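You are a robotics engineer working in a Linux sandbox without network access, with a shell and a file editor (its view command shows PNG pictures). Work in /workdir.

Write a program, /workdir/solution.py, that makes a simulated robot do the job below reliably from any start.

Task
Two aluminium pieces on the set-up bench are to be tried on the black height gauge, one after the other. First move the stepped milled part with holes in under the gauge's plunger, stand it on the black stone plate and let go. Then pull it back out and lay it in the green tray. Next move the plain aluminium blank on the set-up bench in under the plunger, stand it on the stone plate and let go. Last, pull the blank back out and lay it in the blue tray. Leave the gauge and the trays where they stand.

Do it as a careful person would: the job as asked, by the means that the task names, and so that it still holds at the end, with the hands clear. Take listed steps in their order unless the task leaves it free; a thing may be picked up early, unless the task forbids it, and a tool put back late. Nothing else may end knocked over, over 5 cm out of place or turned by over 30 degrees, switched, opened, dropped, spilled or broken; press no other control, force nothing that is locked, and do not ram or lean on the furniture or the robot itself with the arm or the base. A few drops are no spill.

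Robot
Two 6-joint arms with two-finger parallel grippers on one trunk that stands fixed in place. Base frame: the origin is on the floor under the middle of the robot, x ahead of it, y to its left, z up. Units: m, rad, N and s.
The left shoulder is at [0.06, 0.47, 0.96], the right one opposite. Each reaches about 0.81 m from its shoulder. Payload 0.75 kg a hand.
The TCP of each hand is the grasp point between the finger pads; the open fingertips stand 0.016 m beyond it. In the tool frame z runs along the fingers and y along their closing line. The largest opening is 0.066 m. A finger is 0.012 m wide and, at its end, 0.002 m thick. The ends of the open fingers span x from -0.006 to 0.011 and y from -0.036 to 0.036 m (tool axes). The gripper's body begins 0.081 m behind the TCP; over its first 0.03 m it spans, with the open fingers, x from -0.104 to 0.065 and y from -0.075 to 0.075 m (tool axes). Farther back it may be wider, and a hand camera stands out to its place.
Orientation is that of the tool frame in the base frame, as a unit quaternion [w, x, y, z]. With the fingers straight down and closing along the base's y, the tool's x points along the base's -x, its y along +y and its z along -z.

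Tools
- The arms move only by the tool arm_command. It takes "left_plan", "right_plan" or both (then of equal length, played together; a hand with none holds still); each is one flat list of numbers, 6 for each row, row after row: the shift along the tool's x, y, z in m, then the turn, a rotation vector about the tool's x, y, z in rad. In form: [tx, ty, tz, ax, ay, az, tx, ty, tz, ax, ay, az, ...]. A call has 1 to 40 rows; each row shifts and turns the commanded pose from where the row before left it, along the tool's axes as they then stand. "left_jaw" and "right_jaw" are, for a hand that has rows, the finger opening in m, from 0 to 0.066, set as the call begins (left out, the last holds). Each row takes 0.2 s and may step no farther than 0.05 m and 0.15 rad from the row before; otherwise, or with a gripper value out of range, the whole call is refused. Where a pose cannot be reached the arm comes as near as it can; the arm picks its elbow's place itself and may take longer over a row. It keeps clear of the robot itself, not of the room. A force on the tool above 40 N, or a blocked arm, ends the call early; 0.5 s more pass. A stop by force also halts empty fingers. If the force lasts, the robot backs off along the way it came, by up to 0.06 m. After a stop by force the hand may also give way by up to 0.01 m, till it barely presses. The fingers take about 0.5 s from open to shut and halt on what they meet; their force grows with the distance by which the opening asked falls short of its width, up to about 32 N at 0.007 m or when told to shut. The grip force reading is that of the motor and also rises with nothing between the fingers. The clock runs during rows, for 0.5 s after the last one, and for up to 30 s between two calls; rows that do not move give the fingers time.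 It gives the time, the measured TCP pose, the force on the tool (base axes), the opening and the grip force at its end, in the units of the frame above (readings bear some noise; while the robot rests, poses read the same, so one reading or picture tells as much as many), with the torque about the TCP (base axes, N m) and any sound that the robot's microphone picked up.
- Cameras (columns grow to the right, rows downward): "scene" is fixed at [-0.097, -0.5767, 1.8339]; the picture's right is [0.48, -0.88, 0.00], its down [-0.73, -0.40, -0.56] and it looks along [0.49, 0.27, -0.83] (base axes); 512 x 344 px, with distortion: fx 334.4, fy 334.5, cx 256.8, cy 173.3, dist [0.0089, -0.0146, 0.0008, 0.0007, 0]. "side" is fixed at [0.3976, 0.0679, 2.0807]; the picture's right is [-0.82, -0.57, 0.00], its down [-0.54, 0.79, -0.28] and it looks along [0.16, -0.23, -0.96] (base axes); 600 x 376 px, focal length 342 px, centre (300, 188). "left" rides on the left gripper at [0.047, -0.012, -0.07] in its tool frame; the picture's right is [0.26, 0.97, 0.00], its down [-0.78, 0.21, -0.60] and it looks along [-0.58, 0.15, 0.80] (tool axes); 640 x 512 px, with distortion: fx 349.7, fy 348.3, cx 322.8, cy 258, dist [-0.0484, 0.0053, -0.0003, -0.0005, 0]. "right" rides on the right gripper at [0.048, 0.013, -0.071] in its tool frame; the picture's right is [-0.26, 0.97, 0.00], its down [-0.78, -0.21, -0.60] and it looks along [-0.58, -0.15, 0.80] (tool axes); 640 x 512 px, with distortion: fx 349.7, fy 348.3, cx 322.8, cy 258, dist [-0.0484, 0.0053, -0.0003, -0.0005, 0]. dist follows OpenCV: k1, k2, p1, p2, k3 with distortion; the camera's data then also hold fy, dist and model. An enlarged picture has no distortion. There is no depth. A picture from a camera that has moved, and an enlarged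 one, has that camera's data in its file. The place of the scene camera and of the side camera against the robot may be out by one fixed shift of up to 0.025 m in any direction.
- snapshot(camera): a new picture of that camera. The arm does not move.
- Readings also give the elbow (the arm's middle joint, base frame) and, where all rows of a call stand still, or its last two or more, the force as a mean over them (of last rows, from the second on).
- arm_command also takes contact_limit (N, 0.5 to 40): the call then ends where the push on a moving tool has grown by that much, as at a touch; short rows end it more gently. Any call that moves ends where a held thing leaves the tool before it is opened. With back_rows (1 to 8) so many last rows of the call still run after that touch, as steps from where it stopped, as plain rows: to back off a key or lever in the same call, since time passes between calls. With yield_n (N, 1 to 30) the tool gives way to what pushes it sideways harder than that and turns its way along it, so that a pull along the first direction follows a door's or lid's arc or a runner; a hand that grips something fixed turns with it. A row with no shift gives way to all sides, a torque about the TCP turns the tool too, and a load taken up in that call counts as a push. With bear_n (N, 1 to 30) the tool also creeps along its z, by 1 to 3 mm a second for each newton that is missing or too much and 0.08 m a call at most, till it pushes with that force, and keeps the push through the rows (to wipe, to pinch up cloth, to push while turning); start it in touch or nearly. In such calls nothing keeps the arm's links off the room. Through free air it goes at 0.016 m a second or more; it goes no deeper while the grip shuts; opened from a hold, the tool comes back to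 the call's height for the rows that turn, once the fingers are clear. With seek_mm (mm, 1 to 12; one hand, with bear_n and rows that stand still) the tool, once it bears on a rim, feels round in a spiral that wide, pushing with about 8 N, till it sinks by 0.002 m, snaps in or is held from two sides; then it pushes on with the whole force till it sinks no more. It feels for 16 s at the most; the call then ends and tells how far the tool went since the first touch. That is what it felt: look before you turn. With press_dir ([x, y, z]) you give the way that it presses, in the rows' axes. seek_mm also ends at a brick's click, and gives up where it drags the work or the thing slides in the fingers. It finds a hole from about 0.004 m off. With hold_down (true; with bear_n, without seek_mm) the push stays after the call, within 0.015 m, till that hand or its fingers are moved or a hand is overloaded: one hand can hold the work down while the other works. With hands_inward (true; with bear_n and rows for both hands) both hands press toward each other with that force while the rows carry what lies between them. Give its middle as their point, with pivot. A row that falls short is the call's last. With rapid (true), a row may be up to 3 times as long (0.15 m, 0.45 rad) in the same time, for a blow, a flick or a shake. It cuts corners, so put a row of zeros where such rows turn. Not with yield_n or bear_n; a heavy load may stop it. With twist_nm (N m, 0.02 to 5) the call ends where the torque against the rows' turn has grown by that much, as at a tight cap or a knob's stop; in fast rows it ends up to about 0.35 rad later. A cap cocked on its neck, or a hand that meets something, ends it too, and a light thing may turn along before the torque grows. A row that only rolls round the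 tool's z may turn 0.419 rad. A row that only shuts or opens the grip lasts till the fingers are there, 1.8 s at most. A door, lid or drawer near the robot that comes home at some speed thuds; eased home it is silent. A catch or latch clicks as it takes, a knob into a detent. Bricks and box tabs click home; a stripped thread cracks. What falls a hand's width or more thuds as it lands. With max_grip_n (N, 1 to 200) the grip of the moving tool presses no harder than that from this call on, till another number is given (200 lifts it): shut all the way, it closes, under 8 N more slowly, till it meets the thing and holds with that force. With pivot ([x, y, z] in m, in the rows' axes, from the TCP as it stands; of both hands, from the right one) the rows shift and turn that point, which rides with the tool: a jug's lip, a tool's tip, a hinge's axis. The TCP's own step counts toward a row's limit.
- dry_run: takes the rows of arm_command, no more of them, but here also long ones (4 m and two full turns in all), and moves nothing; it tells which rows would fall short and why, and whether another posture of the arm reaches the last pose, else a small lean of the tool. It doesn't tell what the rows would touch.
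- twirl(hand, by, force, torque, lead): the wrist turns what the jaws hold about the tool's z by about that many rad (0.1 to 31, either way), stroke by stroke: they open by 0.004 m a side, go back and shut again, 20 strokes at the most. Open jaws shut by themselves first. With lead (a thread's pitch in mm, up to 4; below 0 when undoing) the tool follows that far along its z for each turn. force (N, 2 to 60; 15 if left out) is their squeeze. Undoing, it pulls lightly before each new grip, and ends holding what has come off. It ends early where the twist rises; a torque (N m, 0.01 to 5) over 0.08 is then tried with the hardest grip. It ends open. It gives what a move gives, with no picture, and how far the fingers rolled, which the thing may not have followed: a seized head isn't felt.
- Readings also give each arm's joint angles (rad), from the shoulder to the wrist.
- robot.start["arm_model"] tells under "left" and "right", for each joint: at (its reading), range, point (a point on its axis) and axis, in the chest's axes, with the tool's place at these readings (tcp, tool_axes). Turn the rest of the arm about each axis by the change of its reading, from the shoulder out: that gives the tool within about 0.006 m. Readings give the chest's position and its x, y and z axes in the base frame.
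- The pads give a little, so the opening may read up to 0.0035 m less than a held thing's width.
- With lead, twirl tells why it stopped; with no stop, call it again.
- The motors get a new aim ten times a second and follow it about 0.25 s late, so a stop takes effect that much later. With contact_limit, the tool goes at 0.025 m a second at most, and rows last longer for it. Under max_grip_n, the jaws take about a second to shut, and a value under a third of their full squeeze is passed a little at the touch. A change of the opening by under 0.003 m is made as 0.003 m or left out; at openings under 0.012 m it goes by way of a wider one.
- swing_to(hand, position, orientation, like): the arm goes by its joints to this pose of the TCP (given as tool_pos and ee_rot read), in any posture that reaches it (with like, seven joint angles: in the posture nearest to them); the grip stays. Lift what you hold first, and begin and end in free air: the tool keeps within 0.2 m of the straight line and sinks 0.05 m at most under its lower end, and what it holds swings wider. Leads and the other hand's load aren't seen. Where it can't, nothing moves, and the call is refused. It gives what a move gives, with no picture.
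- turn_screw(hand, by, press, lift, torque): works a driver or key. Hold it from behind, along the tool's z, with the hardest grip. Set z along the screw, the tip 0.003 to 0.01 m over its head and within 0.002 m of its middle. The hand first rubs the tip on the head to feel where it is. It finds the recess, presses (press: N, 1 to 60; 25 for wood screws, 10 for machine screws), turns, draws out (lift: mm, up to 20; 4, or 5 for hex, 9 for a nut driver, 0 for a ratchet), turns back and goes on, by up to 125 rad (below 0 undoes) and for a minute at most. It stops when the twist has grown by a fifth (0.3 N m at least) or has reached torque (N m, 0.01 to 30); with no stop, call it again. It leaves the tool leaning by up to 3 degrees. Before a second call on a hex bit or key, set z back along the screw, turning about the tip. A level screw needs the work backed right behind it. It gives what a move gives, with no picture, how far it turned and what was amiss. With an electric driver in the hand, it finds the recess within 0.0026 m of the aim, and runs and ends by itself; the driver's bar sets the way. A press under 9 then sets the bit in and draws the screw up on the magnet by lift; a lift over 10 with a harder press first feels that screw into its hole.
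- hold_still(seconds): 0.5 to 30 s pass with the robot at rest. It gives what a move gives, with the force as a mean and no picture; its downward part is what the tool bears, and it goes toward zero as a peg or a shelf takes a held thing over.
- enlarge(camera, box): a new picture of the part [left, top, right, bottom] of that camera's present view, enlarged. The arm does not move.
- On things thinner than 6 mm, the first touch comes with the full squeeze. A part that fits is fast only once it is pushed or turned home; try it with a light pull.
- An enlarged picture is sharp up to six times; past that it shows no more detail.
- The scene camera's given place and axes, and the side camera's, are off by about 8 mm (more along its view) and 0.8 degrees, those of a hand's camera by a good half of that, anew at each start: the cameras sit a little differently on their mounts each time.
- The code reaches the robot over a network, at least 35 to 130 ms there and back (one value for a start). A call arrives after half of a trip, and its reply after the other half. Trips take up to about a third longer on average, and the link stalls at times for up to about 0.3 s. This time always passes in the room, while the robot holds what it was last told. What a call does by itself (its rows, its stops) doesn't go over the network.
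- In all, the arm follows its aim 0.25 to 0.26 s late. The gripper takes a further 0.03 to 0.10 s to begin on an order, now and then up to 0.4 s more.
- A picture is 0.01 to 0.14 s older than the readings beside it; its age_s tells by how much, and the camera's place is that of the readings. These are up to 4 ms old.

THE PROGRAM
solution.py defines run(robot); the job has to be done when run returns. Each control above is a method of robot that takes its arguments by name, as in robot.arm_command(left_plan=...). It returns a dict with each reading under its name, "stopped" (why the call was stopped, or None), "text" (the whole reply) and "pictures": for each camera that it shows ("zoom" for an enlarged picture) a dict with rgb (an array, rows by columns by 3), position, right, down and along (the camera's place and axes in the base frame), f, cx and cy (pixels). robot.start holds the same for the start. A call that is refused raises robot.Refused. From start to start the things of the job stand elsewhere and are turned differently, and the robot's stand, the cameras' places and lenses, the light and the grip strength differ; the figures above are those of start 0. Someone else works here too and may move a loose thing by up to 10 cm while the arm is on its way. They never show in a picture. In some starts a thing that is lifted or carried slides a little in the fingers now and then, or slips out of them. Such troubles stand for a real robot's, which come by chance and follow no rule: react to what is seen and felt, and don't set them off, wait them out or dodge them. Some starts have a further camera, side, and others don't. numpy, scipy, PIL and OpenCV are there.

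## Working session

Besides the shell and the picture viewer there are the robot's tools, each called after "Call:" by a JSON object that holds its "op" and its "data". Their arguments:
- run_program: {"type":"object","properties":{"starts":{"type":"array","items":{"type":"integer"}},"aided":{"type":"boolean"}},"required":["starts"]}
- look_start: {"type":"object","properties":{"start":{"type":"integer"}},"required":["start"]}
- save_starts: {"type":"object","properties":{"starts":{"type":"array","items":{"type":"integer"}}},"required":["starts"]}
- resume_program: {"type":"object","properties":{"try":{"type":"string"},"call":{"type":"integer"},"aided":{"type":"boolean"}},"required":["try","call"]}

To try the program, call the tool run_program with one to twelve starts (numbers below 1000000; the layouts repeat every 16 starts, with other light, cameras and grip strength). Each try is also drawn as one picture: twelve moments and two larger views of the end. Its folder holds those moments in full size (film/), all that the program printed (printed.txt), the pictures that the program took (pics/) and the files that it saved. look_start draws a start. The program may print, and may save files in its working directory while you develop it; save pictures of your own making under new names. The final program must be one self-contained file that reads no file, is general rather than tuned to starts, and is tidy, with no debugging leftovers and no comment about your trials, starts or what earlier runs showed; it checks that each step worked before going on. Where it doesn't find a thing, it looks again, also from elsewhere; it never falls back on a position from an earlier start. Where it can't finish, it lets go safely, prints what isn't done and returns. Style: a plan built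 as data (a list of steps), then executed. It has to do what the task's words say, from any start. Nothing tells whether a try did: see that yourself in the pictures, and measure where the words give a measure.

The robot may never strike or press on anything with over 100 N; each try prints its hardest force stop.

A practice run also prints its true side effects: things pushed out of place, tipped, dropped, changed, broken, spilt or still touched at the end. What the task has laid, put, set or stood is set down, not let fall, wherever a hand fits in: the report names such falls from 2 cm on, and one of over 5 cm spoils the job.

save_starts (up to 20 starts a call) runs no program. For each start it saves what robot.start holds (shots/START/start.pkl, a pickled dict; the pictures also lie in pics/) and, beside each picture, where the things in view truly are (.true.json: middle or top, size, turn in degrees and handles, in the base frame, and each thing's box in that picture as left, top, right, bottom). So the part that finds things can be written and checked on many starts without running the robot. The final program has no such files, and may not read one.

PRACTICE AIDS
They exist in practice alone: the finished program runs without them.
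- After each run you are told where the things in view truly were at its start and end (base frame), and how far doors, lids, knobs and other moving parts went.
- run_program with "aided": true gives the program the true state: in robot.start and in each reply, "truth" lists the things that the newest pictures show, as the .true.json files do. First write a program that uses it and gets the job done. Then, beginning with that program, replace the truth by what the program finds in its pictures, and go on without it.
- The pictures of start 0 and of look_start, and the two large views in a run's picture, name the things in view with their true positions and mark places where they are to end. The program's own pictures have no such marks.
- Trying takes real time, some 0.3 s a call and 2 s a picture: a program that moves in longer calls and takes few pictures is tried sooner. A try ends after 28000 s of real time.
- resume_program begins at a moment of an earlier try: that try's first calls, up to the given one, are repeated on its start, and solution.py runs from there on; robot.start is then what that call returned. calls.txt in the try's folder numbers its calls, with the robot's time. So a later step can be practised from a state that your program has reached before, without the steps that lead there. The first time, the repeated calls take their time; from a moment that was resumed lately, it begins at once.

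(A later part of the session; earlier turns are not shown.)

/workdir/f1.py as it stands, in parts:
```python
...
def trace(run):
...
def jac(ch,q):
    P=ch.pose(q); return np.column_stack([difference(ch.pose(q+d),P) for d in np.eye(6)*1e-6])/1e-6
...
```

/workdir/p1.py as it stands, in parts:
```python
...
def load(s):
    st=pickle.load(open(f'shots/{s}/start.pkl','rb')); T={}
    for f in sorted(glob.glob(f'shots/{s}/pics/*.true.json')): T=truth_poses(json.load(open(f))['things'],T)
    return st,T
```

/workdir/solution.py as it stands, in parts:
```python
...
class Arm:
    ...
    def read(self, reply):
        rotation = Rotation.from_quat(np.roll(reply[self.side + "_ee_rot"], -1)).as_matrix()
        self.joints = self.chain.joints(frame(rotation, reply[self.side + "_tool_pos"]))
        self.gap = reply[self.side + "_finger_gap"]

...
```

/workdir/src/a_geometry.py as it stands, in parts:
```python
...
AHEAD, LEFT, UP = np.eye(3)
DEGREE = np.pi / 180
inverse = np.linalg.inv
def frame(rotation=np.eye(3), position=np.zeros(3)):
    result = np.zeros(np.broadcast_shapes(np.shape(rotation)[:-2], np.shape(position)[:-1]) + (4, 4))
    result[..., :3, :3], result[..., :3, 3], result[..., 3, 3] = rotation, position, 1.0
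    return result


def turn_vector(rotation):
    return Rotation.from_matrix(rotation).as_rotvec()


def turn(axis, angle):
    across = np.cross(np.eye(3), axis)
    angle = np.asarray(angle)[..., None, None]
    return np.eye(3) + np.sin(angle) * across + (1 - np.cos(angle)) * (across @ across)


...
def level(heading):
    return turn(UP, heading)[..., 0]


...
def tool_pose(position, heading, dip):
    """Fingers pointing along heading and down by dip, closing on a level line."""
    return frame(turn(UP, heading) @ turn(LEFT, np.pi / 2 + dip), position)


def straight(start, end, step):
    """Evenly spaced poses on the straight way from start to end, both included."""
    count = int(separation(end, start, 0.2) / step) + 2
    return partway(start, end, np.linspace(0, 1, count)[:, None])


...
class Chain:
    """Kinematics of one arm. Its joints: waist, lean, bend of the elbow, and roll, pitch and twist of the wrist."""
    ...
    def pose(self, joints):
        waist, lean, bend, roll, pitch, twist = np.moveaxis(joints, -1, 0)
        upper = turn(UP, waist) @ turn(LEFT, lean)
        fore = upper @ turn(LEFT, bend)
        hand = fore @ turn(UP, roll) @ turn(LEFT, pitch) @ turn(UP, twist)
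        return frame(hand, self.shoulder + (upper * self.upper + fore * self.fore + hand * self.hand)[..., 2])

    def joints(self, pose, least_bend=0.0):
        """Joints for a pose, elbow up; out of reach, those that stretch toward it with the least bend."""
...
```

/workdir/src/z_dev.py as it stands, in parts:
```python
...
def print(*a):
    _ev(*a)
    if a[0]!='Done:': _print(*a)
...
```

```bash
cd /workdir
cat mkx.py f1.py; cat runs/015*/printed.txt | head -60
```

```text
from f1 import *
D=[d for d in trace('runs/013_start22') if d['i']==315][0]
start,calls=pickle.load(open('runs/013_start22/calls.pkl','rb'))
m={k:np.array(v).tolist() for k,v in start['arm_model']['right'].items() if k in('point','tcp')}
src=open('src/a_geometry.py').read()+f'''
MODEL={m}
QC=np.array({D['qc'].tolist()})
def run(robot):
    ch=Chain(MODEL,np.array([0,0,.96])); S=dict(qc=QC.copy())
    def rd(r): return ch.joints(frame(Rotation.from_quat(np.roll(r['right_ee_rot'],-1)).as_matrix(),r['right_tool_pos']))
    S['q']=rd(robot.start)
    def go(tag,*qs):
        rows=[]
        for q in qs:
            a=ch.pose(S['qc']); 
            for p in straight(a,ch.pose(q),.028)[1:]:
                st=inverse(a)@p; a=p; rows+=list(np.r_[st[:3,3],turn_vector(st[:3,:3])])
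            S['qc']=np.array(q)
        r=robot.arm_command(right_plan=[float(x) for x in rows]); q=rd(r)
        if r['stopped']: S['qc']=q.copy()
        F=turn(UP,-q[0])@r['right_wrist_force']
        print(tag,'q',' '.join('%.3f'%x for x in q[[1,2,4]]),'dq',' '.join('%4.0f'%x for x in (q-S['q'])[[1,2,4]]*1e3),'e',' '.join('%4.0f'%x for x in (S['qc']-q)[[1,2,4]]*1e3),'F %3.0f %3.0f'%(F[0],F[2]),'z %.0f'%(1e3*r['right_tool_pos'][2]),'STOP' if r['stopped'] else '')
        S['q']=q
    def V(s=0,e=0,w=0,p=None): return np.array([w,s,e,0,-(s+e) if p is None else p,0])
    def sw(tag,q1):
        P=ch.pose(q1); t0=S.get('t',0)
        try: r=robot.swing_to(hand='right',position=P[:3,3].tolist(),orientation=np.roll(Rotation.from_matrix(P[:3,:3]).as_quat(),1).tolist())
        except robot.Refused as x: print(tag,'refused',x); return
        q=rd(r); S['qc']=q.copy() if r['stopped'] else np.array(q1); F=turn(UP,-q[0])@r['right_wrist_force']; S['t']=r['t']
        print(tag,'q',' '.join('%.3f'%x for x in q[[1,2,4]]),'dq',' '.join('%4.0f'%x for x in (q-S['q'])[[1,2,4]]*1e3),'e',' '.join('%4.0f'%x for x in (S['qc']-q)[[1,2,4]]*1e3),'F %3.0f %3.0f'%(F[0],F[2]),'z %.0f'%(1e3*r['right_tool_pos'][2]),'dt %.1f'%(r['t']-t0),r['stopped'] or '')
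        S['q']=q
    sw('lift',S['q']+V(-.11,-.06,p=.05))
    sw('lift',S['qc']+V(-.02,-.0,p=.02))
    b=S['qc'].copy()
    for k in range(2):
        sw('back',b+V(-.17,.34,p=-.13))
        sw('out',b+V(.05,0,p=0))
'''
open('solution.py','w').write(src)
from dev import *
import pickle,glob
def trace(run):
    start,calls=pickle.load(open(run+'/calls.pkl','rb'))
    out=[]
    ch={s:Chain(start['arm_model'][s],np.array(start['chest position'])) for s in('left','right')}
    meas=lambda r,s: frame(Rotation.from_quat(np.roll(r[s+'_ee_rot'],-1)).as_matrix(),r[s+'_tool_pos'])
    aim={s:meas(start,s) for s in ch}; last={s:ch[s].joints(aim[s]) for s in ch}
    for i,(n,k,r) in enumerate(calls):
        if n=='swing_to':
            aim[k['hand']]=frame(Rotation.from_quat(np.roll(k['orientation'],-1)).as_matrix(),k['position'])
        if n=='arm_command':
            for s in ch:
                if s+'_plan' in k:
                    for row in np.reshape(k[s+'_plan'],(-1,6)):
                        aim[s]=aim[s]@frame(Rotation.from_rotvec(row[3:]).as_matrix(),row[:3])
                    if r['stopped']: aim[s]=meas(r,s)
                    q=ch[s].joints(meas(r,s))
                    out.append(dict(i=i+1,s=s,q=q,dq=q-last[s],qc=ch[s].joints(aim[s]),F=np.array(r[s+'_wrist_force']),T=np.array(r[s+'_ft_torque']),gap=r[s+'_finger_gap'],stop=r['stopped'],ch=ch[s],rows=len(k[s+'_plan'])//6,run=run))
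                    last[s]=q
    return out
def jac(ch,q):
    P=ch.pose(q); return np.column_stack([difference(ch.pose(q+d),P) for d in np.eye(6)*1e-6])/1e-6
if __name__=='__main__':
    D=[d for r in sorted(glob.glob('runs/013*')) for d in trace(r) if not d['stop']]
    np.set_printoptions(precision=2,suppress=True,linewidth=200)
    tau=np.array([jac(d['ch'],d['q']).T@np.r_[d['F'],d['T']] for d in D]); e=np.array([d['qc']-d['q'] for d in D]); q=np.array([d['q'] for d in D])
    for lo,hi in((1.0,3),(.7,1.0),(.5,.7),(.2,.5)):
        m=(q[:,2]>lo)&(q[:,2]<hi)&(q[:,4]>.4)
        print('bend',lo,hi,m.sum())
        for j in range(6):
            A=np.c_[e[m,j],np.ones(m.sum())]; c=np.linalg.lstsq(A,tau[m,j],rcond=None)[0]
            print('  j',j,c,'res %.2f'%np.std(A@c-tau[m,j]),'range',np.percentile(tau[m,j],[2,50,98]))
lift q 1.296 0.326 0.597 dq    8  -35   53 e    0    0    0 F   9   1 z 911 dt 993.4 stopped (right hand): the force on the tool passed its limit at 40 N (the readings are from after the stop); the commanded pose is now the measured one
lift q 1.298 0.322 0.614 dq    2   -4   17 e  -22    4    3 F   2   1 z 908 dt 0.8 
back q 1.103 0.658 0.480 dq -195  335 -134 e    3    8    7 F  24  11 z 921 dt 1.2 
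out q 1.309 0.334 0.607 dq  206 -324  127 e   17   -8   10 F -13  10 z 896 dt 1.1 
back q 1.108 0.654 0.481 dq -201  319 -126 e   -2   13    6 F  27  10 z 919 dt 1.2 
out q 1.315 0.326 0.619 dq  207 -327  138 e   11   -0   -2 F -16  10 z 893 dt 1.2 
```

```bash
cd /workdir && grep -v "see\|PLAN" runs/016_start39/ev.txt | cut -c1-175 | sed -e 's/stopped in row/row/; s/(right hand): the force.*{}//; s/the right arm was held up.*/held/' | awk -F'[][]' '$2>=160' | grep -v "settle r [0-4] err" | cut -c1-90 | tr '\n' '|' | cut -c1-3500
```

```text
[173]    jaw r 51 27.8|[175]   glance none true 38,-450;-37 z0.850 tilt0 est 43,-454,0|[178]    jaw r 66 0.0|[193]    jaw r 50 27.2|[202]   glance q0.67 jump 0,3,1 true -58,-47;29 z0.903 tilt10 est -54,-47,62|[207]    jaw r 66 0.1|[211] Done: stand the blank on the stone plate|[217]     settle l 0 err 0,3,1 bend 1.10 pitch 0.89 F -15,14,-4|[219]     settle l 0 err -1,-1,-0 bend 1.05 pitch 0.87 F -16,16,-4|[220]     settle l 0 err 0,0,-1 bend 0.90 pitch 0.81 F -19,15,-4|[221]    jaw l 23 13.6|[222]     settle l 0 err 1,0,-1 bend 0.82 pitch 0.81 F -4,2,-10|[235]    jaw r 50 28.3|[237]   glance q0.73 jump 1,1,0 true -33,-26;33 z0.890 tilt0 est -33,-26,40|[241]    jaw r 66 0.0|[246]    jaw l 66 0.2|[252] Done: move the blank in under the plunger and let go|[264]    jaw r 50 27.9|[267]   glance q0.72 jump 0,1,1 true -32,-28;29 z0.890 tilt0 est -31,-28,42|[270]    jaw r 66 0.1|[274] Done: pull the blank back out|[289]    jaw r 51 27.6|[292] STOP row 5  [0.883]|[294] STOP row 5  [0.892]|[296] STOP row 8  [0.894]|[297] Setback: held|[300]    jaw r 66 0.1|[312]    jaw r 51 28.2|[315] STOP row 2  [0.85]|[318] STOP row 2  [0.86]|[320] STOP row 8  [0.855]|[322] STOP row 5  [0.862]|[323] Setback: held|[324] STOP row 12  [0.888]|[328]    jaw r 66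 0.0|[341]    jaw r 50 27.9|[343] STOP row 5  [0.864]|[345] STOP row 5  [0.876]|[348] STOP row 5  [0.852]|[350] STOP row 7  [0.853]|[352] STOP row 8  [0.859]|[353] Setback: held|[354] STOP row 9  [0.878]|[356] STOP row 14  [0.902]|[360]    jaw r 66 0.0|[372]    jaw r 50 27.8|[374] STOP row 6  [0.799]|[376] STOP row 6  [0.805]|[378] STOP row 8  [0.791]|[379] Setback: held|[382]    jaw r 66 0.1|[396]    jaw r 50 28.0|[400] STOP row 5  [0.833]|[402] STOP row 5  [0.843]|[404] STOP row 6  [0.848]|[405] Setback: held|[406] STOP row 12  [0.862]|[409] STOP row 2  [0.88]|[412]    jaw r 66 0.0|[416] Not done: lay the blank in the blue tray|
```

```bash
cd /workdir && cat > f4.py <<'E'
from f1 import *
np.set_printoptions(precision=2,suppress=True,linewidth=200)
D=trace('runs/016_start39')
for d in D:
    if d['s']=='right' and (283<=d['i']<=300 or 190<=d['i']<=206 or 262<=d['i']<=272):
        F=turn(UP,-d['q'][0])@d['F']; tau=jac(d['ch'],d['q']).T@np.r_[d['F'],d['T']]
        print(d['i'],'rows %2d'%d['rows'],'q',d['q'][[1,2,4]],'dq',(d['dq']*1e3).round().astype(int),'e',((d['qc']-d['q'])*1e3).round().astype(int),'F',F.round().astype(int),'tau',tau.round(1),'gap %.0f'%(d['gap']*1e3),'STOP' if d['stop'] else '')
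E
python3 f4.py
```

```text
190 rows  5 q [0.8  1.36 0.7 ] dq [ 0 -5  4 -6  8  4] e [  3 -49  -2 -17   4  13] F [ 9 -1 -8] tau [ 0.7  3.9  0.3  0.1 -1.7 -0. ] gap 66 
191 rows  4 q [0.8  1.35 0.7 ] dq [  1   4  -6 -17  -3  19] e [  3  -5 -12  -7  -2   2] F [-17   1   4] tau [-1.7 -1.6  2.8  0.8  2.4  0. ] gap 66 
192 rows 12 q [0.89 1.25 0.67] dq [ -44   90 -104   10  -36  -39] e [ -1  -4 -16   4   1  -8] F [-18   2   5] tau [-1.5 -1.5  3.   0.8  2.4 -0. ] gap 66 
193 rows  4 q [0.9  1.25 0.66] dq [  0   1  -5   9   0 -10] e [ -1  -5 -11  -5   1   2] F [-18   1   5] tau [-1.6 -2.   2.6  0.6  2.   0. ] gap 50 
194 rows  8 q [0.88 1.24 0.67] dq [ -1 -20  -5  73   0 -80] e [  0 -65 -19  -9  11  -2] F [ -1   0 -15] tau [ 0.1  9.   5.8  1.5 -0.7 -0.1] gap 50 
195 rows  5 q [0.86 1.23 0.68] dq [  0 -14  -6 -15  10  13] e [  0 -67 -16  -5   8  -6] F [  8   0 -13] tau [ 1.2  7.5  2.8  0.9 -1.9  0. ] gap 50 
196 rows 15 q [0.82 1.25 0.64] dq [113 -38  16 -32 -33  -6] e [  3 -63 -19 -10  -4  -3] F [  1   0 -14] tau [-0.4  8.6  5.3  1.4 -0.2 -0. ] gap 50 
197 rows 11 q [0.85 1.22 0.59] dq [ 93  31 -25 -63 -48  27] e [  1 -14 -19 -12   0   3] F [-17   0   1] tau [-2.3  0.4  4.   1.   2.2  0.1] gap 50 
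198 rows 11 q [0.9  1.17 0.56] dq [ 80  50 -54 -86 -35  57] e [  2 -15 -19 -13  -2   2] F [-22   1   0] tau [-2.3  1.   5.2  1.1  2.3 -0.1] gap 50 
199 rows 11 q [0.96 1.06 0.51] dq [  77   54 -106   14  -48  -63] e [  1 -16 -16 -18  -4   9] F [-23   0   1] tau [-2.5  0.1  4.4  0.8  2.2 -0.1] gap 50 
200 rows 14 q [1.02 0.91 0.45] dq [  61   62 -152   87  -57 -149] e [  3 -15 -22  -6  -1  -8] F [-24   0   2] tau [-2.5 -0.6  3.7  0.5  2.5 -0.1] gap 50 
201 rows 19 q [1.14 0.67 0.42] dq [  60  123 -244  239  -33 -312] e [  1 -18 -16 -22 -13  12] F [-27  -1   2] tau [-2.7 -0.8  3.2  0.3  2.8 -0.1] gap 50 
203 rows  8 q [1.16 0.69 0.39] dq [ -3  16  22 -86 -30  92] e [ -1 -24   7 -23  -2  18] F [4 2 2] tau [ 1.3 -1.4 -1.3 -0.1 -0.3  0.1] gap 50 
204 rows  5 q [1.16 0.7  0.41] dq [  3  -4  10 -32  17  40] e [ -4 -70   1  -1   2  -7] F [ 29   1 -12] tau [ 3.1  8.2  1.3  0.4 -2.8  0.1] gap 50 
205 rows  5 q [1.15 0.69 0.41] dq [ -3  -2  -9  23  -1 -31] e [  0 -70 -13 -24  -7  18] F [ -2   1 -12] tau [ 0.5  8.7  5.7  0.9  0.5 -0.1] gap 50 
206 rows 10 q [1.16 0.7  0.4 ] dq [  0   6   5 -47 -10  49] e [  0 -12   4 -20  -3  18] F [0 0 5] tau [-0.  -3.5 -2.  -0.2  0.1  0.1] gap 50 
262 rows  5 q [1.37 0.34 0.29] dq [ -1   1   0 -24  -2  19] e [  0 -10 -18  19   2 -21] F [-13  -3   7] tau [-2.6 -5.3 -2.3 -0.4  0.6 -0.1] gap 66 
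263 rows  5 q [1.37 0.33 0.3 ] dq [ 1  0 -4  8  2 -6] e [ -1  -8 -25  31   6 -35] F [-17  -5   9] tau [-4.4 -6.2 -2.6 -0.5  1.  -0. ] gap 66 
264 rows  4 q [1.38 0.31 0.3 ] dq [  0   9 -25  47   9 -50] e [ -1 -17   0 -16  -3  15] F [-8 -1  5] tau [-1.3 -3.5 -1.5 -0.3  0.6 -0.1] gap 50 
265 rows 40 q [1.26 0.56 0.37] dq [  35 -124  248 -488   62  533] e [  4 -61  10 -26   5  28] F [ 26  -2 -14] tau [ 1.   9.3  2.9  0.3 -1.9 -0.1] gap 50 
266 rows 19 q [1.21 0.65 0.42] dq [  22  -44   93 -139   58  167] e [  2 -61   6  -3   3   2] F [ 23  -2 -11] tau [ 0.7  7.1  1.5  0.1 -1.7 -0.1] gap 50 
268 rows 30 q [1.12 0.84 0.59] dq [  56  -98  193 -111  164  188] e [  4 -57   6  -6   9   8] F [21 -1 -9] tau [ 1.7  6.   0.5  0.  -2.7 -0. ] gap 50 
269 rows  6 q [1.12 0.84 0.6 ] dq [  2   3   3 -27   7  21] e [ 2 -2  4  5  2  5] F [-7 -1  8] tau [-0.9 -5.4 -2.1 -0.5  0.9 -0. ] gap 50 
270 rows  4 q [1.12 0.84 0.6 ] dq [  0   1  -2  10   0 -10] e [ 2 -3  6 -5  2 15] F [-10   0   0] tau [-1.3  0.4  1.7  0.4  1.1 -0.1] gap 66 
271 rows 22 q [1.02 1.01 0.64] dq [ 32 -97 169 -87  42 119] e [  2 -60  11  -7   5   8] F [25 -1 -7] tau [ 2.7  4.5 -1.4 -0.4 -3.2  0.1] gap 66 
272 rows 18 q [0.88 1.23 0.7 ] dq [  51 -138  215  -61   63  107] e [  0 -53   8 -13   3  14] F [22 -2 -7] tau [ 1.8  4.5 -1.4 -0.4 -2.8  0.1] gap 66 
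283 rows  8 q [1.02 0.94 0.41] dq [  -9   46  -80   99   -6 -113] e [ -3  -8  -9 -15  -6  14] F [-22   1   4] tau [-1.3 -2.5  2.1  0.3  1.9 -0. ] gap 66 
284 rows 20 q [1.17 0.68 0.4 ] dq [ -21  153 -255  236  -13 -264] e [ -6 -14   1 -19 -11  19] F [-24   0   6] tau [-2.1 -3.8  0.8 -0.   2.  -0.1] gap 66 
285 rows  6 q [1.17 0.69 0.39] dq [-3 -2  8 -3 -8  7] e [ -5 -61   7 -10  -9   8] F [ 27   1 -10] tau [ 2.6  6.5  0.5  0.2 -2.   0.1] gap 66 
286 rows  4 q [1.17 0.69 0.4 ] dq [ -1  -1  -1   9   6 -13] e [ -3 -64  11 -26  -1  27] F [ 20   0 -10] tau [ 1.6  6.6  1.4  0.3 -1.9  0. ] gap 66 
287 rows  4 q [1.16 0.69 0.4 ] dq [  1  -6   4 -24  -5  23] e [  1 -60  10 -18  -7  23] F [ 27   1 -10] tau [ 2.3  6.5  0.6  0.3 -1.9  0.1] gap 66 
288 rows  5 q [1.16 0.7  0.39] dq [ 0 -1  7 -5 -6  6] e [ 1 -9  3 -6  7  9] F [-1  0  3] tau [ 0.1 -2.4 -1.4 -0.3 -0.3 -0.1] gap 66 
289 rows  4 q [1.16 0.7  0.4 ] dq [ 2  1  0 -9  7 17] e [ -1 -11   3   3  -1  -8] F [-5  0  6] tau [-0.3 -4.4 -2.  -0.2  0.1  0.2] gap 51 
290 rows  8 q [1.16 0.69 0.42] dq [   2   -9   -8  118   24 -117] e [ -3 -79  -6 -17  -6  12] F [  5   0 -13] tau [ 0.9  9.5  5.2  0.9 -0.4 -0. ] gap 51 
291 rows  5 q [1.15 0.69 0.41] dq [ -2   0  -6  -3 -15  -1] e [ -4 -97  -7 -27  -5  26] F [ 16   1 -18] tau [ 1.3 12.7  5.8  1.1 -0.6  0.1] gap 51 
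292 rows  5 q [1.15 0.69 0.41] dq [ 0 -2  1  0  0 10] e [0 0 0 0 0 0] F [-12  -2   1] tau [-2.  -0.3  1.4  0.1  1.1 -0.1] gap 51 STOP
294 rows  8 q [1.16 0.7  0.41] dq [ 0  3  6 14  2 -4] e [0 0 0 0 0 0] F [-12  -1   1] tau [-1.6 -0.5  1.3  0.   1.1 -0.1] gap 51 STOP
296 rows  8 q [1.15 0.7  0.4 ] dq [ -1  -2   4 -31  -6   6] e [0 0 0 0 0 0] F [-9  0 -2] tau [-0.6  1.4  2.   0.2  0.5 -0.1] gap 51 STOP
298 rows 10 q [1.19 0.65 0.41] dq [  7  37 -53 -23   7  31] e [  7  -9  -9 -28   2  23] F [-25  -4   6] tau [-4.3 -3.8  0.7 -0.   2.3 -0. ] gap 50 
299 rows  5 q [1.2  0.65 0.41] dq [  1   4   0 -39  -1  42] e [  6  -7  12 -10  -6   2] F [-4 -1  7] tau [-1.2 -5.1 -2.7 -0.3  0.3  0.2] gap 50 
300 rows  4 q [1.2  0.64 0.41] dq [ -1   0  -3  21   0 -20] e [  7  -7  15 -31  -7  22] F [-4  0  0] tau [-0.4 -0.2  0.4  0.2  0.1  0.1] gap 66 
```

```bash
cd /workdir && cat > mkx.py <<'E'
from f1 import *
RUN,CALL,BODY=sys.argv[1],int(sys.argv[2]),open(sys.argv[3]).read()
D=[d for d in trace(RUN) if d['i']==CALL][0]
start,calls=pickle.load(open(RUN+'/calls.pkl','rb'))
m={k:np.array(v).tolist() for k,v in start['arm_model']['right'].items() if k in('point','tcp')}
src=open('src/a_geometry.py').read()+f'''
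MODEL={m}
QC=np.array({D['qc'].tolist()})
def run(robot):
    ch=Chain(MODEL,np.array([0,0,.96])); S=dict(qc=QC.copy())
    def rd(r): return ch.joints(frame(Rotation.from_quat(np.roll(r['right_ee_rot'],-1)).as_matrix(),r['right_tool_pos']))
    S['q']=rd(robot.start)
    def go(tag,*qs,**kw):
        rows=[]
        for q in qs:
            a=ch.pose(S['qc']); 
            for p in straight(a,ch.pose(q),.028)[1:]:
                st=inverse(a)@p; a=p; rows+=list(np.r_[st[:3,3],turn_vector(st[:3,:3])])
            S['qc']=np.array(q)
        r=robot.arm_command(right_plan=[float(x) for x in rows],**kw); q=rd(r)
        if r['stopped']: S['qc']=q.copy()
        F=turn(UP,-q[0])@r['right_wrist_force']
        print(tag,'q',' '.join('%.2f'%x for x in q[[1,2,4]]),'dq',' '.join('%.0f'%x for x in (q-S['q'])[[1,2,4]]*1e3),'e',' '.join('%.0f'%x for x in (S['qc']-q)[[1,2,4]]*1e3),'F %.0f %.0f'%(F[0],F[2]),'z %.0f'%(1e3*r['right_tool_pos'][2]),'STOP' if r['stopped'] else '')
        S['q']=q
    def V(s=0,e=0,w=0,p=None): return np.array([w,s,e,0,-(s+e) if p is None else p,0])
'''+BODY
open('solution.py','w').write(src)
E
cat > x.txt <<'E'
    q0=S['q'].copy()
    for s in (.07,.09,.10,.11,.12,.14,.17):
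        go('A%.2f'%s,q0+V(-s,-.022-max(0,s-.1)*.2,p=-.008+max(0,s-.1)))
    for k in range(2):
        q0=S['q'].copy()
        go('relax',q0+V(-.03,-.015,p=0))
        go('B',*[q0+V(-.03,e,p=-e*.9) for e in (.02,.04,.06)])
        q0=S['q'].copy()
        go('A',q0+V(-.03,-.02,p=0),*[q0+V(-.09-s,-.022-s*.15,p=s) for s in (0,.02,.04,.05)])
E
python3 mkx.py runs/016_start39 289 x.txt
```

```text
(no output)
```

Call:
{"op": "resume_program", "data": {"try": "016_start39", "call": 289}}

```text
start 39: the program ran to its end; ended at 844 s after 13 calls; force stops 11, the hardest at 40 N; side effects: blank is still touched; blank does not stay where it was left; picture: runs/017_start39/film.png
truly, at the start (base frame, m): milled part middle [0.628, -0.15, 0.873], turned -180.0 degrees; gauge plate top [0.638, 0.125, 0.89], turned -90.0 degrees; green parts tray top [0.658, 0.42, 0.854], turned -90.0 degrees; aluminium blank middle [0.675, -0.326, 0.87], turned 22.0 degrees; blue blank tray top [0.658, -0.1, 0.854], turned -90.0 degrees; gauge plunger middle [0.638, 0.125, 1.081], slid to -0.0 (shut 0.0, open 0.07); gauge data button middle [0.638, 0.107, 1.044], slid to -0.0 (shut 0.0, open 0.002); height gauge middle [0.638, 0.16, 0.995], turned -90.0 degrees
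truly, at the end (base frame, m): milled part middle [0.658, 0.424, 0.873], turned -60.0 degrees; gauge plate top [0.638, 0.125, 0.89], turned -90.0 degrees; green parts tray top [0.658, 0.42, 0.854], turned -90.0 degrees; aluminium blank middle [0.575, 0.069, 0.915], turned 117.0 degrees; blue blank tray top [0.658, -0.1, 0.854], turned -90.0 degrees; height gauge middle [0.638, 0.16, 0.995], turned -90.0 degrees; gauge data button middle [0.638, 0.107, 1.044], slid to -0.0 (shut 0.0, open 0.002); gauge plunger middle [0.638, 0.125, 1.081], slid to -0.0 (shut 0.0, open 0.07); blue blank tray middle [0.658, -0.1, 0.861], turned -90.0 degrees; green parts tray middle [0.658, 0.42, 0.861], turned -90.0 degrees
truly, parts that move: gauge plunger slides from 0 (shut) to 70 (open) mm: -0 at the start, -0 to 33.3 on the way, -0 at the end; gauge data button slides from 0 (shut) to 2 (open) mm: -0 at the start, -0 to -0 on the way, -0 at the end; bench vise right jaw slides from 0 (shut) to 6 (open) mm: 0 at the start, 0 to 0 on the way, 0 at the end; bench vise left jaw slides from 0 (shut) to 6 (open) mm: 0 at the start, 0 to 0 on the way, 0 at the end; bench vise lever turns from -35 (shut) to 35 (open) degrees: 35 at the start, 35 to 35 on the way, 35 at the end; ultrasonic bath power button slides from 0 (shut) to 2 (open) mm: -0 at the start, -0 to -0 on the way, -0 at the end
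A0.07 q 1.16 0.69 0.39 dq 1 -14 -6 e -71 -8 -2 F 6 -10 z 930 
A0.09 q 1.17 0.68 0.40 dq 1 -10 4 e -91 2 -6 F 3 -14 z 934 
A0.10 q 1.16 0.68 0.39 dq -2 -1 -3 e -99 2 -3 F 16 -16 z 936 
A0.11 q 1.16 0.68 0.40 dq -1 -1 7 e 0 0 0 F 2 -2 z 936 STOP
A0.12 q 1.16 0.69 0.40 dq -1 14 -1 e 0 0 0 F -5 -2 z 933 STOP
A0.14 q 1.16 0.70 0.41 dq 1 13 13 e 0 0 0 F -4 -1 z 927 STOP
A0.17 q 1.16 0.71 0.42 dq -1 4 9 e 0 0 0 F -7 -1 z 926 STOP
relax q 1.16 0.71 0.42 dq 0 -1 1 e -30 -14 -1 F -10 -8 z 927 
B q 1.14 0.75 0.37 dq -25 47 -51 e -6 15 -3 F 23 -4 z 925 
A q 1.14 0.74 0.39 dq -2 -8 18 e 0 0 0 F 4 -2 z 931 STOP
relax q 1.14 0.74 0.38 dq 0 0 -7 e -30 -15 7 F -1 -7 z 932 
B q 1.12 0.79 0.33 dq -21 50 -46 e -9 10 -1 F 22 -4 z 926 
A q 1.11 0.79 0.35 dq -2 -7 12 e 0 0 0 F 2 -2 z 931 STOP
```

```bash
cd /workdir && cat > f5.py <<'E'
from f1 import *
for r in sorted(glob.glob('runs/01[236]*')):
    try: D=trace(r)
    except Exception as e: continue
    for s in('right','left'):
        E=[d for d in D if d['s']==s]
        for a,b in zip(E,E[1:]):
            if a['gap']>.06 and b['gap']<.06 and b['gap']>.026:
                i=E.index(b); seq=[]
                for d in E[i+1:i+5]:
                    if d['gap']>.06: break
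                    z=d['ch'].pose(d['q'])[2,3]-b['ch'].pose(b['q'])[2,3]
                    seq.append('STOP' if d['stop'] else '%.0f/%.0f z%.0f'%(d['dq'][1]*1e3,(d['qc']-d['q'])[1]*1e3,z*1e3))
                if b['gap']>.045 and b['gap']<.053: print(r[5:],b['i'],s[0],'gap%.0f lean %.2f bend %.2f'%(b['gap']*1e3,b['q'][1],b['q'][2]),' | '.join(seq))
E
python3 f5.py
```

```text
013_start22 219 r gap51 lean 1.09 bend 0.86 -15/-63 z8 | -14/-64 z19 | -114/-66 z26 | -76/-63 z41
013_start22 262 r gap50 lean 1.18 bend 0.73 85/-5 z1 | 123/5 z1 | 14/4 z2 | 3/9 z1
013_start22 296 r gap50 lean 1.37 bend 0.33 -111/-45 z-1 | -59/-52 z-3 | -2/2 z-3
013_start22 315 r gap51 lean 1.29 bend 0.36 STOP | -3/-4 z1
013_start22 333 r gap50 lean 1.27 bend 0.40 2/-71 z1 | 7/-90 z7 | STOP | 4/-12 z1
013_start22 352 r gap50 lean 1.25 bend 0.43 6/-71 z4 | STOP | 7/-2 z0
013_start22 370 r gap50 lean 1.26 bend 0.40 3/-67 z2 | 9/-89 z6 | -4/-106 z5 | STOP
013_start22 391 r gap50 lean 1.29 bend 0.35 7/-79 z1 | STOP | 5/-10 z1
016_start39 149 r gap51 lean 1.29 bend 0.38 STOP | STOP | STOP | 17/-9 z0
016_start39 173 r gap51 lean 1.22 bend 0.53 -184/-53 z-0 | -14/-55 z-0 | -122/-53 z-1 | -2/-3 z-1
016_start39 193 r gap50 lean 0.90 bend 1.25 -20/-65 z7 | -14/-67 z20 | -38/-63 z39 | 31/-14 z35
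016_start39 235 r gap50 lean 1.09 bend 0.89 106/-3 z-1 | 153/-3 z-5 | 30/-15 z-5 | -2/-8 z-5
016_start39 264 r gap50 lean 1.38 bend 0.31 -124/-61 z3 | -44/-61 z4 | -98/-57 z5 | 3/-2 z5
016_start39 289 r gap51 lean 1.16 bend 0.70 -9/-79 z1 | -0/-97 z4 | STOP | STOP
016_start39 312 r gap51 lean 1.18 bend 0.67 0/-85 z-0 | -1/-104 z0 | STOP | -6/-117 z1
016_start39 341 r gap50 lean 1.17 bend 0.68 -1/-102 z1 | STOP | STOP | 2/-115 z6
016_start39 372 r gap50 lean 1.17 bend 0.63 -1/-97 z1 | STOP | STOP | STOP
016_start39 396 r gap50 lean 1.18 bend 0.66 -9/-75 z1 | 1/-94 z4 | -0/-112 z7 | STOP
```

```bash
cd /workdir && cat > x.txt <<'E'
    q0=S['q'].copy()
    go('up',q0+V(-.07,-.02,p=-.01),q0+V(-.15,-.05,p=.1),q0+V(-.3,-.08,p=.3))
    w=S['q'][0]
    for lean,bend,dip in ((.95,1.0,30),(1.02,.9,28),(1.06,.82,28),(1.10,.76,28),(1.13,.70,26),(1.16,.64,26)):
        q=np.array([w,lean,bend,0,np.pi/2+dip*DEGREE-lean-bend,0])
        a=S['qc'].copy(); b=q+V(-.016,-.018,p=0)
        go('to',*[a+(b-a)*k for k in (.15,.4,.7,.9,1,1)])
        go('  lift',q+V(-.06,-.02,p=0),q+V(-.09,-.025,p=0),q+V(-.11,-.03,p=0),q+V(-.11,-.03,p=0))
E
python3 mkx.py runs/016_start39 193 x.txt
```

```text
(no output)
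```

Call:
{"op": "resume_program", "data": {"try": "016_start39", "call": 193}}

```text
start 39: the program ran to its end; ended at 547 s after 13 calls; force stops 7, the hardest at 40 N; side effects: blank is still touched; blank does not stay where it was left; picture: runs/018_start39/film.png
truly, at the start (base frame, m): milled part middle [0.628, -0.15, 0.873], turned -180.0 degrees; gauge plate top [0.638, 0.125, 0.89], turned -90.0 degrees; green parts tray top [0.658, 0.42, 0.854], turned -90.0 degrees; aluminium blank middle [0.675, -0.326, 0.87], turned 22.0 degrees; blue blank tray top [0.658, -0.1, 0.854], turned -90.0 degrees; gauge plunger middle [0.638, 0.125, 1.081], slid to -0.0 (shut 0.0, open 0.07); gauge data button middle [0.638, 0.107, 1.044], slid to -0.0 (shut 0.0, open 0.002); height gauge middle [0.638, 0.16, 0.995], turned -90.0 degrees
truly, at the end (base frame, m): milled part middle [0.658, 0.424, 0.873], turned -60.0 degrees; gauge plate top [0.638, 0.125, 0.89], turned -90.0 degrees; green parts tray top [0.658, 0.42, 0.854], turned -90.0 degrees; aluminium blank middle [0.756, -0.151, 0.935], turned 115.0 degrees; blue blank tray top [0.658, -0.1, 0.854], turned -90.0 degrees; blue blank tray middle [0.658, -0.1, 0.861], turned -90.0 degrees; bench vise right jaw middle [0.898, -0.32, 0.995], slid to 0.0 (shut 0.0, open 0.006); bench vise left jaw middle [0.962, -0.32, 0.995], slid to 0.0 (shut 0.0, open 0.006); gauge data button middle [0.638, 0.107, 1.044], slid to -0.0 (shut 0.0, open 0.002); gauge plunger middle [0.638, 0.125, 1.081], slid to -0.0 (shut 0.0, open 0.07); height gauge middle [0.638, 0.16, 0.995], turned -90.0 degrees; bench vise lever middle [0.884, -0.489, 0.911], turned to 35.0 degrees (shut -35.0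, open 35.0); brass block middle [1.108, -0.115, 0.862], turned -90.0 degrees; parts scale tare button middle [1.082, 0.015, 0.869], slid to -0.0 (shut 0.0, open 0.002); green parts tray middle [0.658, 0.42, 0.861], turned -90.0 degrees
truly, parts that move: gauge plunger slides from 0 (shut) to 70 (open) mm: -0 at the start, -0 to 13.1 on the way, -0 at the end; gauge data button slides from 0 (shut) to 2 (open) mm: -0 at the start, -0 to -0 on the way, -0 at the end; bench vise right jaw slides from 0 (shut) to 6 (open) mm: 0 at the start, 0 to 0 on the way, 0 at the end; bench vise left jaw slides from 0 (shut) to 6 (open) mm: 0 at the start, 0 to 0 on the way, 0 at the end; bench vise lever turns from -35 (shut) to 35 (open) degrees: 35 at the start, 35 to 35 on the way, 35 at the end; ultrasonic bath power button slides from 0 (shut) to 2 (open) mm: -0 at the start, -0 to -0 on the way, -0 at the end; parts scale tare button slides from 0 (shut) to 2 (open) mm: -0 at the start, -0 to -0 on the way, -0 at the end
up q 0.65 1.19 0.96 dq -241 -51 291 e -59 -29 9 F 0 -12 z 1065 
to q 0.95 1.00 0.15 dq 296 -192 -801 e -17 -21 -9 F -25 -0 z 923 
  lift q 0.95 0.99 0.15 dq 2 -14 -4 e -113 -18 -6 F 19 -22 z 929 
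to q 1.02 0.90 0.15 dq 70 -86 -5 e -19 -20 -6 F -27 -0 z 919 
  lift q 1.02 0.89 0.14 dq 0 -9 -2 e -113 -23 -4 F 20 -24 z 924 
to q 1.06 0.83 0.18 dq 35 -67 40 e -14 -24 -4 F -31 -3 z 922 
  lift q 1.06 0.82 0.18 dq 0 -9 -2 e 0 0 0 F -4 -0 z 927 STOP
to q 1.08 0.75 0.21 dq 22 -65 28 e 4 -10 -10 F -31 -3 z 936 
  lift q 1.08 0.75 0.20 dq -0 -5 -6 e -90 -17 -3 F 30 -21 z 939 
to q 1.11 0.70 0.20 dq 28 -51 1 e 5 -15 -9 F -32 -2 z 942 
  lift q 1.11 0.68 0.20 dq 1 -14 -1 e -89 -13 -9 F 22 -20 z 948 
to q 1.14 0.63 0.23 dq 33 -53 30 e 2 -8 -8 F -36 -4 z 943 
  lift q 1.14 0.63 0.23 dq -0 -2 -6 e 0 0 0 F 8 -0 z 945 STOP
```

```bash
cd /workdir
cat > f6.py <<'E'
from f1 import *
np.set_printoptions(precision=1,suppress=True,linewidth=200)
ALL=[]
for r in sorted(glob.glob('runs/01[236]*')):
    try: D=trace(r)
    except Exception as e: continue
    for s in('right','left'):
        rows=[]
        for d in D:
            if d['s']!=s or d['stop'] or d['gap']<.06 or d['q'][4]<.3: continue
            q=d['q']; P=d['ch'].pose(q); h=P[:3,2]@level(q[0]); tau=jac(d['ch'],q).T@np.r_[d['F'],d['T']]
            rows.append([np.sin(q[1]),np.sin(q[1]+q[2]),h,(d['qc']-q)[1]*1e3,d['dq'][1],tau[1],q[2]])
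        R=np.array(rows)
        if len(R)<15: continue
        up=R[(R[:,4]<-.03)&(R[:,3]<-25)]; dn=R[(R[:,4]>.03)&(R[:,3]>-25)]
        if len(up)<4 or len(dn)<4: continue
        g=lambda X: 9*X[:,0]+5.3*X[:,1]+X[:,2]
        cu=np.polyfit(g(up),up[:,3],1); cd=np.polyfit(g(dn),dn[:,3],1)
        print(r[5:],s,len(up),len(dn),'up@8,13',np.polyval(cu,[8,13]),'down',np.polyval(cd,[8,13]),'max g up %.1f'%g(up).max(),'tau up',np.polyval(np.polyfit(g(up),up[:,5],1),[8,13]),'dn',np.polyval(np.polyfit(g(dn),dn[:,5],1),[8,13]))
        ALL.append((up,dn,np.polyval(cu,11)))
U=np.vstack([np.c_[u[:,:3],np.ones(len(u)),u[:,3]/k] for u,d,k in ALL]); np.set_printoptions(precision=3); print(np.linalg.lstsq(U[:,:4],U[:,4],rcond=None)[0],len(U))
print(D[0]['ch'].upper,D[0]['ch'].fore,D[0]['ch'].hand)
E
python3 f6.py
```

```text
013_start17 right 4 4 up@8,13 [-37.9 -60.2] down [-0.9 -8.8] max g up 11.8 tau up [1.  2.4] dn [ 3.  -1.2]
013_start22 right 22 48 up@8,13 [-33.8 -48.7] down [-5.  -6.6] max g up 14.0 tau up [4.1 2.4] dn [ 1.2 -0.1]
013_start22 left 11 19 up@8,13 [-30.6 -53.3] down [ 8.1 -5.4] max g up 12.3 tau up [2.9 4.7] dn [ 5.3 -3.2]
013_start24 right 7 18 up@8,13 [-38.8 -54.5] down [-1.  -4.8] max g up 13.6 tau up [2.2 2.8] dn [-0.2  0.7]
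013_start24 left 10 21 up@8,13 [-36.7 -48.9] down [-4.5 -2.3] max g up 11.9 tau up [2.4 4.7] dn [ 5.4 -3.5]
016_start32 right 13 22 up@8,13 [-35.8 -51.2] down [-5.  -6.7] max g up 12.6 tau up [2.  2.9] dn [-1.2 -0.9]
016_start33 right 11 15 up@8,13 [-36.8 -53.7] down [-3.5 -5.6] max g up 12.1 tau up [1.5 2.4] dn [-0.8 -0.4]
016_start39 right 28 43 up@8,13 [-37.8 -54.6] down [-0.9 -6.2] max g up 13.8 tau up [2.7 4.5] dn [ 2.1 -1. ]
016_start39 left 10 16 up@8,13 [-34.2 -48.8] down [-4.4 -3.4] max g up 11.7 tau up [4.1 1. ] dn [ 2.2 -2. ]
[0.596 0.227 0.141 0.343] 116
0.305880548580651 0.29994427815846064 0.19981146113273887
```

```bash
cd /workdir && cat > f7.py <<'E'
from f1 import *
def tq(d,m):
    q=d['q']; r=(d['ch'].pose(q)[:3,3]-d['ch'].shoulder)@level(q[0]); return 5.5*np.sin(q[1])+(11.3+9.8*m)*r
for r in sorted(glob.glob('runs/01[236]*')):
    try: D=trace(r)
    except Exception as e: continue
    st,calls=pickle.load(open(r+'/calls.pkl','rb'))
    out=[]
    for s in('right','left'):
        E=[d for d in D if d['s']==s]; g=max(c[2].get(s+'_gripper_force',0) for c in calls)
        T={'none':[], 'mil':[], 'bla':[]}
        for a,b in zip(E,E[1:]):
            k='none' if b['gap']>.06 else 'bla' if .047<b['gap']<.0525 else 'mil' if b['gap']>.026 else None
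            m={'none':0,'mil':.21,'bla':.43}.get(k)
            if not k or b['stop']: continue
            P=b['ch'].pose(b['q']); F=b['F'][2]
            if b['dq'][1]<-.012: T[k].append((tq(a,m),F,(b['qc']-b['q'])[1]*1e3))
        out.append(s[0]+' grip %.0f '%g+' '.join('%s %.1f(F%.0f e%.0f)'%((k,)+max(v)) for k,v in T.items() if v))
    print(r[5:],' | '.join(out))
E
python3 f7.py
```

```text
013_start17 r grip 32 none 11.2(F-4 e-56) mil 11.9(F-6 e-65) | l grip 15 none 13.8(F-7 e-56)
013_start22 r grip 34 none 14.3(F-12 e-52) mil 15.9(F-9 e-58) bla 17.6(F12 e43) | l grip 33 none 12.2(F0 e-51) mil 14.2(F-4 e-52)
013_start24 r grip 34 none 13.3(F-5 e-59) mil 13.4(F-8 e-61) | l grip 13 none 11.9(F0 e-43)
016_start32 r grip 34 none 11.2(F-7 e-47) mil 13.0(F1 e-37) | l grip 0 none 4.6(F9 e-15)
016_start33 r grip 28 none 11.7(F-3 e-48) mil 13.8(F-1 e-46) | l grip 0 none 9.5(F8 e-12)
016_start39 r grip 29 none 14.2(F-13 e-61) mil 12.9(F-11 e-55) bla 17.6(F-14 e-61) | l grip 28 none 11.3(F-3 e-46) mil 13.5(F-8 e-53)
```

```bash
cd /workdir && grep -m1 "jaw r 2" runs/016_start33/ev.txt; cat > x.txt <<'E'
    q0=S['q'].copy()
    go('up',q0+V(-.07,-.02,p=-.01),q0+V(-.15,-.05,p=.1),q0+V(-.3,-.08,p=.3))
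    w=W
    for r in RS:
        q=ch.joints(tool_pose(ch.shoulder*(1,1,0)+level(w)*r+UP*.95,w,32*DEGREE))
        a=S['qc'].copy(); b=q+V(-.016,-.018,p=0)
        go('to r%.2f T%.1f'%(r,5.5*np.sin(q[1])+(11.3+9.8*MASS)*r),*[a+(b-a)*k for k in (.1,.25,.4,.55,.7,.85,.95,1,1)])
        go('  lift',q+V(-.06,-.02,p=0),q+V(-.09,-.025,p=0),q+V(-.105,-.03,p=0),q+V(-.105,-.03,p=0))
E
(echo "    W,MASS,RS=.1,.21,(.68,.71,.73,.75,.77)"; cat x.txt) > x2.txt; python3 mkx.py runs/016_start33 $(grep -m1 "jaw r 2" runs/016_start33/ev.txt | tr -d '[' | cut -d']' -f1) x2.txt
```

```text
[28]    jaw r 27 26.6
```

Call:
{"op": "resume_program", "data": {"try": "016_start33", "call": 28}}

```text
start 33: the program ran to its end; ended at 95 s after 11 calls; force stops 5, the hardest at 41 N; side effects: part tipped; part is still touched; picture: runs/019_start33/film.png
truly, at the start (base frame, m): milled part middle [0.61, -0.343, 0.873], turned -180.0 degrees; gauge plate top [0.62, -0.068, 0.89], turned -90.0 degrees; green parts tray top [0.604, 0.265, 0.854], turned 84.0 degrees; aluminium blank middle [0.547, -0.514, 0.87], turned 38.0 degrees; blue blank tray top [0.64, -0.293, 0.854], turned -90.0 degrees; gauge plunger middle [0.62, -0.068, 1.081], slid to -0.0 (shut 0.0, open 0.07); height gauge middle [0.62, -0.033, 0.995], turned -90.0 degrees; blue blank tray middle [0.64, -0.293, 0.861], turned -90.0 degrees; green parts tray middle [0.604, 0.265, 0.861], turned 84.0 degrees
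truly, at the end (base frame, m): milled part middle [0.793, -0.391, 1.006], turned 92.0 degrees; gauge plate top [0.62, -0.068, 0.89], turned -90.0 degrees; green parts tray top [0.604, 0.265, 0.854], turned 84.0 degrees; aluminium blank middle [0.547, -0.514, 0.87], turned 38.0 degrees; blue blank tray top [0.64, -0.293, 0.854], turned -90.0 degrees; bench vise right jaw middle [0.848, -0.42, 0.995], slid to 0.0001 (shut 0.0, open 0.006); bench vise left jaw middle [0.912, -0.42, 0.995], slid to 0.0001 (shut 0.0, open 0.006); bench vise lever middle [0.834, -0.589, 0.911], turned to 35.0 degrees (shut -35.0, open 35.0); blue blank tray middle [0.64, -0.293, 0.861], turned -90.0 degrees; brass block middle [1.09, -0.308, 0.862], turned -90.0 degrees; parts scale tare button middle [1.064, -0.178, 0.869], slid to -0.0 (shut 0.0, open 0.002); gauge plunger middle [0.62, -0.068, 1.081], slid to -0.0 (shut 0.0, open 0.07); green parts tray middle [0.604, 0.265, 0.861], turned 84.0 degrees; height gauge middle [0.62, -0.033, 0.995], turned -90.0 degrees; steel block middle [1.2, -0.308, 0.86], turned -93.0 degrees
truly, parts that move: gauge plunger slides from 0 (shut) to 70 (open) mm: -0 at the start, -0 to -0 on the way, -0 at the end; bench vise right jaw slides from 0 (shut) to 6 (open) mm: 0 at the start, 0 to 0.2 on the way, 0.1 at the end; start button slides from 0 (shut) to 4 (open) mm: -0 at the start, -0 to -0 on the way, -0 at the end; bench vise lever turns from -35 (shut) to 35 (open) degrees: 35 at the start, 35 to 35 on the way, 35 at the end; bench vise left jaw slides from 0 (shut) to 6 (open) mm: 0 at the start, 0 to 0.2 on the way, 0.1 at the end; parts scale tare button slides from 0 (shut) to 2 (open) mm: -0 at the start, -0 to -0 on the way, -0 at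 the end
up q 0.76 0.80 1.64 dq -246 -68 296 e -54 -12 4 F 1 -10 z 1046 
to r0.68 T13.2 q 0.84 1.07 0.21 dq 84 262 -1437 e -10 -2 -8 F 4 5 z 960 
  lift q 0.81 1.06 0.20 dq -38 -2 -1 e -61 -12 -7 F 1 -11 z 987 
to r0.71 T14.0 q 0.96 0.87 0.29 dq 157 -195 87 e -16 -13 1 F -27 -4 z 952 
  lift q 0.93 0.84 0.31 dq -35 -25 15 e -71 -0 -14 F 2 -11 z 986 
to r0.73 T14.5 q 0.96 0.78 0.34 dq 33 -59 33 e 0 0 0 F 23 1 z 984 STOP
  lift q 0.96 0.70 0.39 dq -0 -85 46 e -13 -26 -13 F -26 -17 z 1017 
to r0.75 T15.1 q 0.98 0.64 0.40 dq 20 -57 15 e 0 0 0 F 22 3 z 1026 STOP
  lift q 1.04 0.50 0.49 dq 60 -142 89 e 0 0 0 F -35 3 z 1035 STOP
to r0.77 T15.7 q 1.05 0.50 0.47 dq 12 4 -21 e 0 0 0 F 28 8 z 1027 STOP
  lift q 1.11 0.40 0.53 dq 52 -108 64 e 0 0 0 F 22 8 z 1028 STOP
```

```bash
cd /workdir && (echo "    W,MASS,RS=.34,.21,(.70,.725,.74,.755,.77,.785)"; sed 's/32\*DEGREE/33*DEGREE/' x.txt) > x2.txt; python3 mkx.py runs/016_start33 28 x2.txt
```

```text
(no output)
```

Call:
{"op": "resume_program", "data": {"try": "016_start33", "call": 28}}

```text
start 33: the program ran to its end; ended at 102 s after 13 calls; force stops 0; side effects: part is still touched; picture: runs/020_start33/film.png
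truly, at the start (base frame, m): milled part middle [0.61, -0.343, 0.873], turned -180.0 degrees; gauge plate top [0.62, -0.068, 0.89], turned -90.0 degrees; green parts tray top [0.604, 0.265, 0.854], turned 84.0 degrees; aluminium blank middle [0.547, -0.514, 0.87], turned 38.0 degrees; blue blank tray top [0.64, -0.293, 0.854], turned -90.0 degrees; gauge plunger middle [0.62, -0.068, 1.081], slid to -0.0 (shut 0.0, open 0.07); height gauge middle [0.62, -0.033, 0.995], turned -90.0 degrees; blue blank tray middle [0.64, -0.293, 0.861], turned -90.0 degrees; green parts tray middle [0.604, 0.265, 0.861], turned 84.0 degrees
truly, at the end (base frame, m): milled part middle [0.779, -0.215, 0.893], turned 107.0 degrees; gauge plate top [0.62, -0.068, 0.89], turned -90.0 degrees; green parts tray top [0.604, 0.265, 0.854], turned 84.0 degrees; aluminium blank middle [0.547, -0.514, 0.87], turned 38.0 degrees; blue blank tray top [0.639, -0.293, 0.854], turned -90.0 degrees; blue blank tray middle [0.639, -0.293, 0.861], turned -90.0 degrees; bench vise right jaw middle [0.848, -0.42, 0.995], slid to 0.0 (shut 0.0, open 0.006); height gauge middle [0.62, -0.033, 0.995], turned -90.0 degrees; bench vise left jaw middle [0.912, -0.42, 0.995], slid to 0.0 (shut 0.0, open 0.006); gauge plunger middle [0.62, -0.068, 1.081], slid to -0.0 (shut 0.0, open 0.07); parts scale tare button middle [1.064, -0.178, 0.869], slid to -0.0 (shut 0.0, open 0.002); brass block middle [1.09, -0.308, 0.862], turned -90.0 degrees; bench vise lever middle [0.834, -0.589, 0.911], turned to 35.0 degrees (shut -35.0, open 35.0); parts scale middle [1.15, -0.123, 0.859], turned -90.0 degrees; green parts tray middle [0.604, 0.265, 0.861], turned 84.0 degrees; chip brush middle [0.9, 0.182, 0.858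], turned -176.0 degrees
truly, parts that move: gauge plunger slides from 0 (shut) to 70 (open) mm: -0 at the start, -0 to -0 on the way, -0 at the end; bench vise right jaw slides from 0 (shut) to 6 (open) mm: 0 at the start, 0 to 0 on the way, 0 at the end; gauge data button slides from 0 (shut) to 2 (open) mm: -0 at the start, -0 to -0 on the way, -0 at the end; bench vise left jaw slides from 0 (shut) to 6 (open) mm: 0 at the start, 0 to 0 on the way, 0 at the end; bench vise lever turns from -35 (shut) to 35 (open) degrees: 35 at the start, 35 to 35 on the way, 35 at the end; parts scale tare button slides from 0 (shut) to 2 (open) mm: -0 at the start, -0 to -0 on the way, -0 at the end
up q 0.76 0.80 1.64 dq -246 -68 296 e -54 -12 4 F 1 -10 z 1046 
to r0.70 T13.7 q 0.92 0.92 0.30 dq 159 114 -1342 e -8 -6 -11 F 4 5 z 959 
  lift q 0.88 0.91 0.30 dq -38 -4 -5 e -59 -13 -7 F -2 -11 z 989 
to r0.72 T14.4 q 1.03 0.72 0.39 dq 153 -190 91 e -16 -13 -4 F -29 -4 z 952 
  lift q 1.00 0.70 0.40 dq -37 -25 9 e -68 0 -13 F 17 -6 z 989 
to r0.74 T14.8 q 1.11 0.58 0.45 dq 113 -116 53 e -12 -24 6 F -34 -3 z 951 
  lift q 1.07 0.57 0.46 dq -39 -14 11 e -62 -22 -5 F -1 -10 z 985 
to r0.76 T15.3 q 1.22 0.37 0.56 dq 148 -200 99 e -13 -19 -2 F -37 -4 z 951 
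  lift q 1.21 0.34 0.57 dq -12 -29 11 e -91 -2 -13 F 31 -9 z 972 
to r0.77 T15.7 q 1.35 0.11 0.69 dq 142 -232 115 e 42 -126 53 F -11 1 z 952 
  lift q 1.38 0.11 0.67 dq 34 -3 -16 e 0 0 0 F 16 -2 z 930 STOP
to r0.79 T15.9 q 1.41 0.05 0.72 dq 28 -54 47 e -17 -70 19 F 3 -15 z 925 
  lift q 1.41 0.06 0.69 dq -6 8 -23 e 0 0 0 F 4 0 z 931 STOP
```

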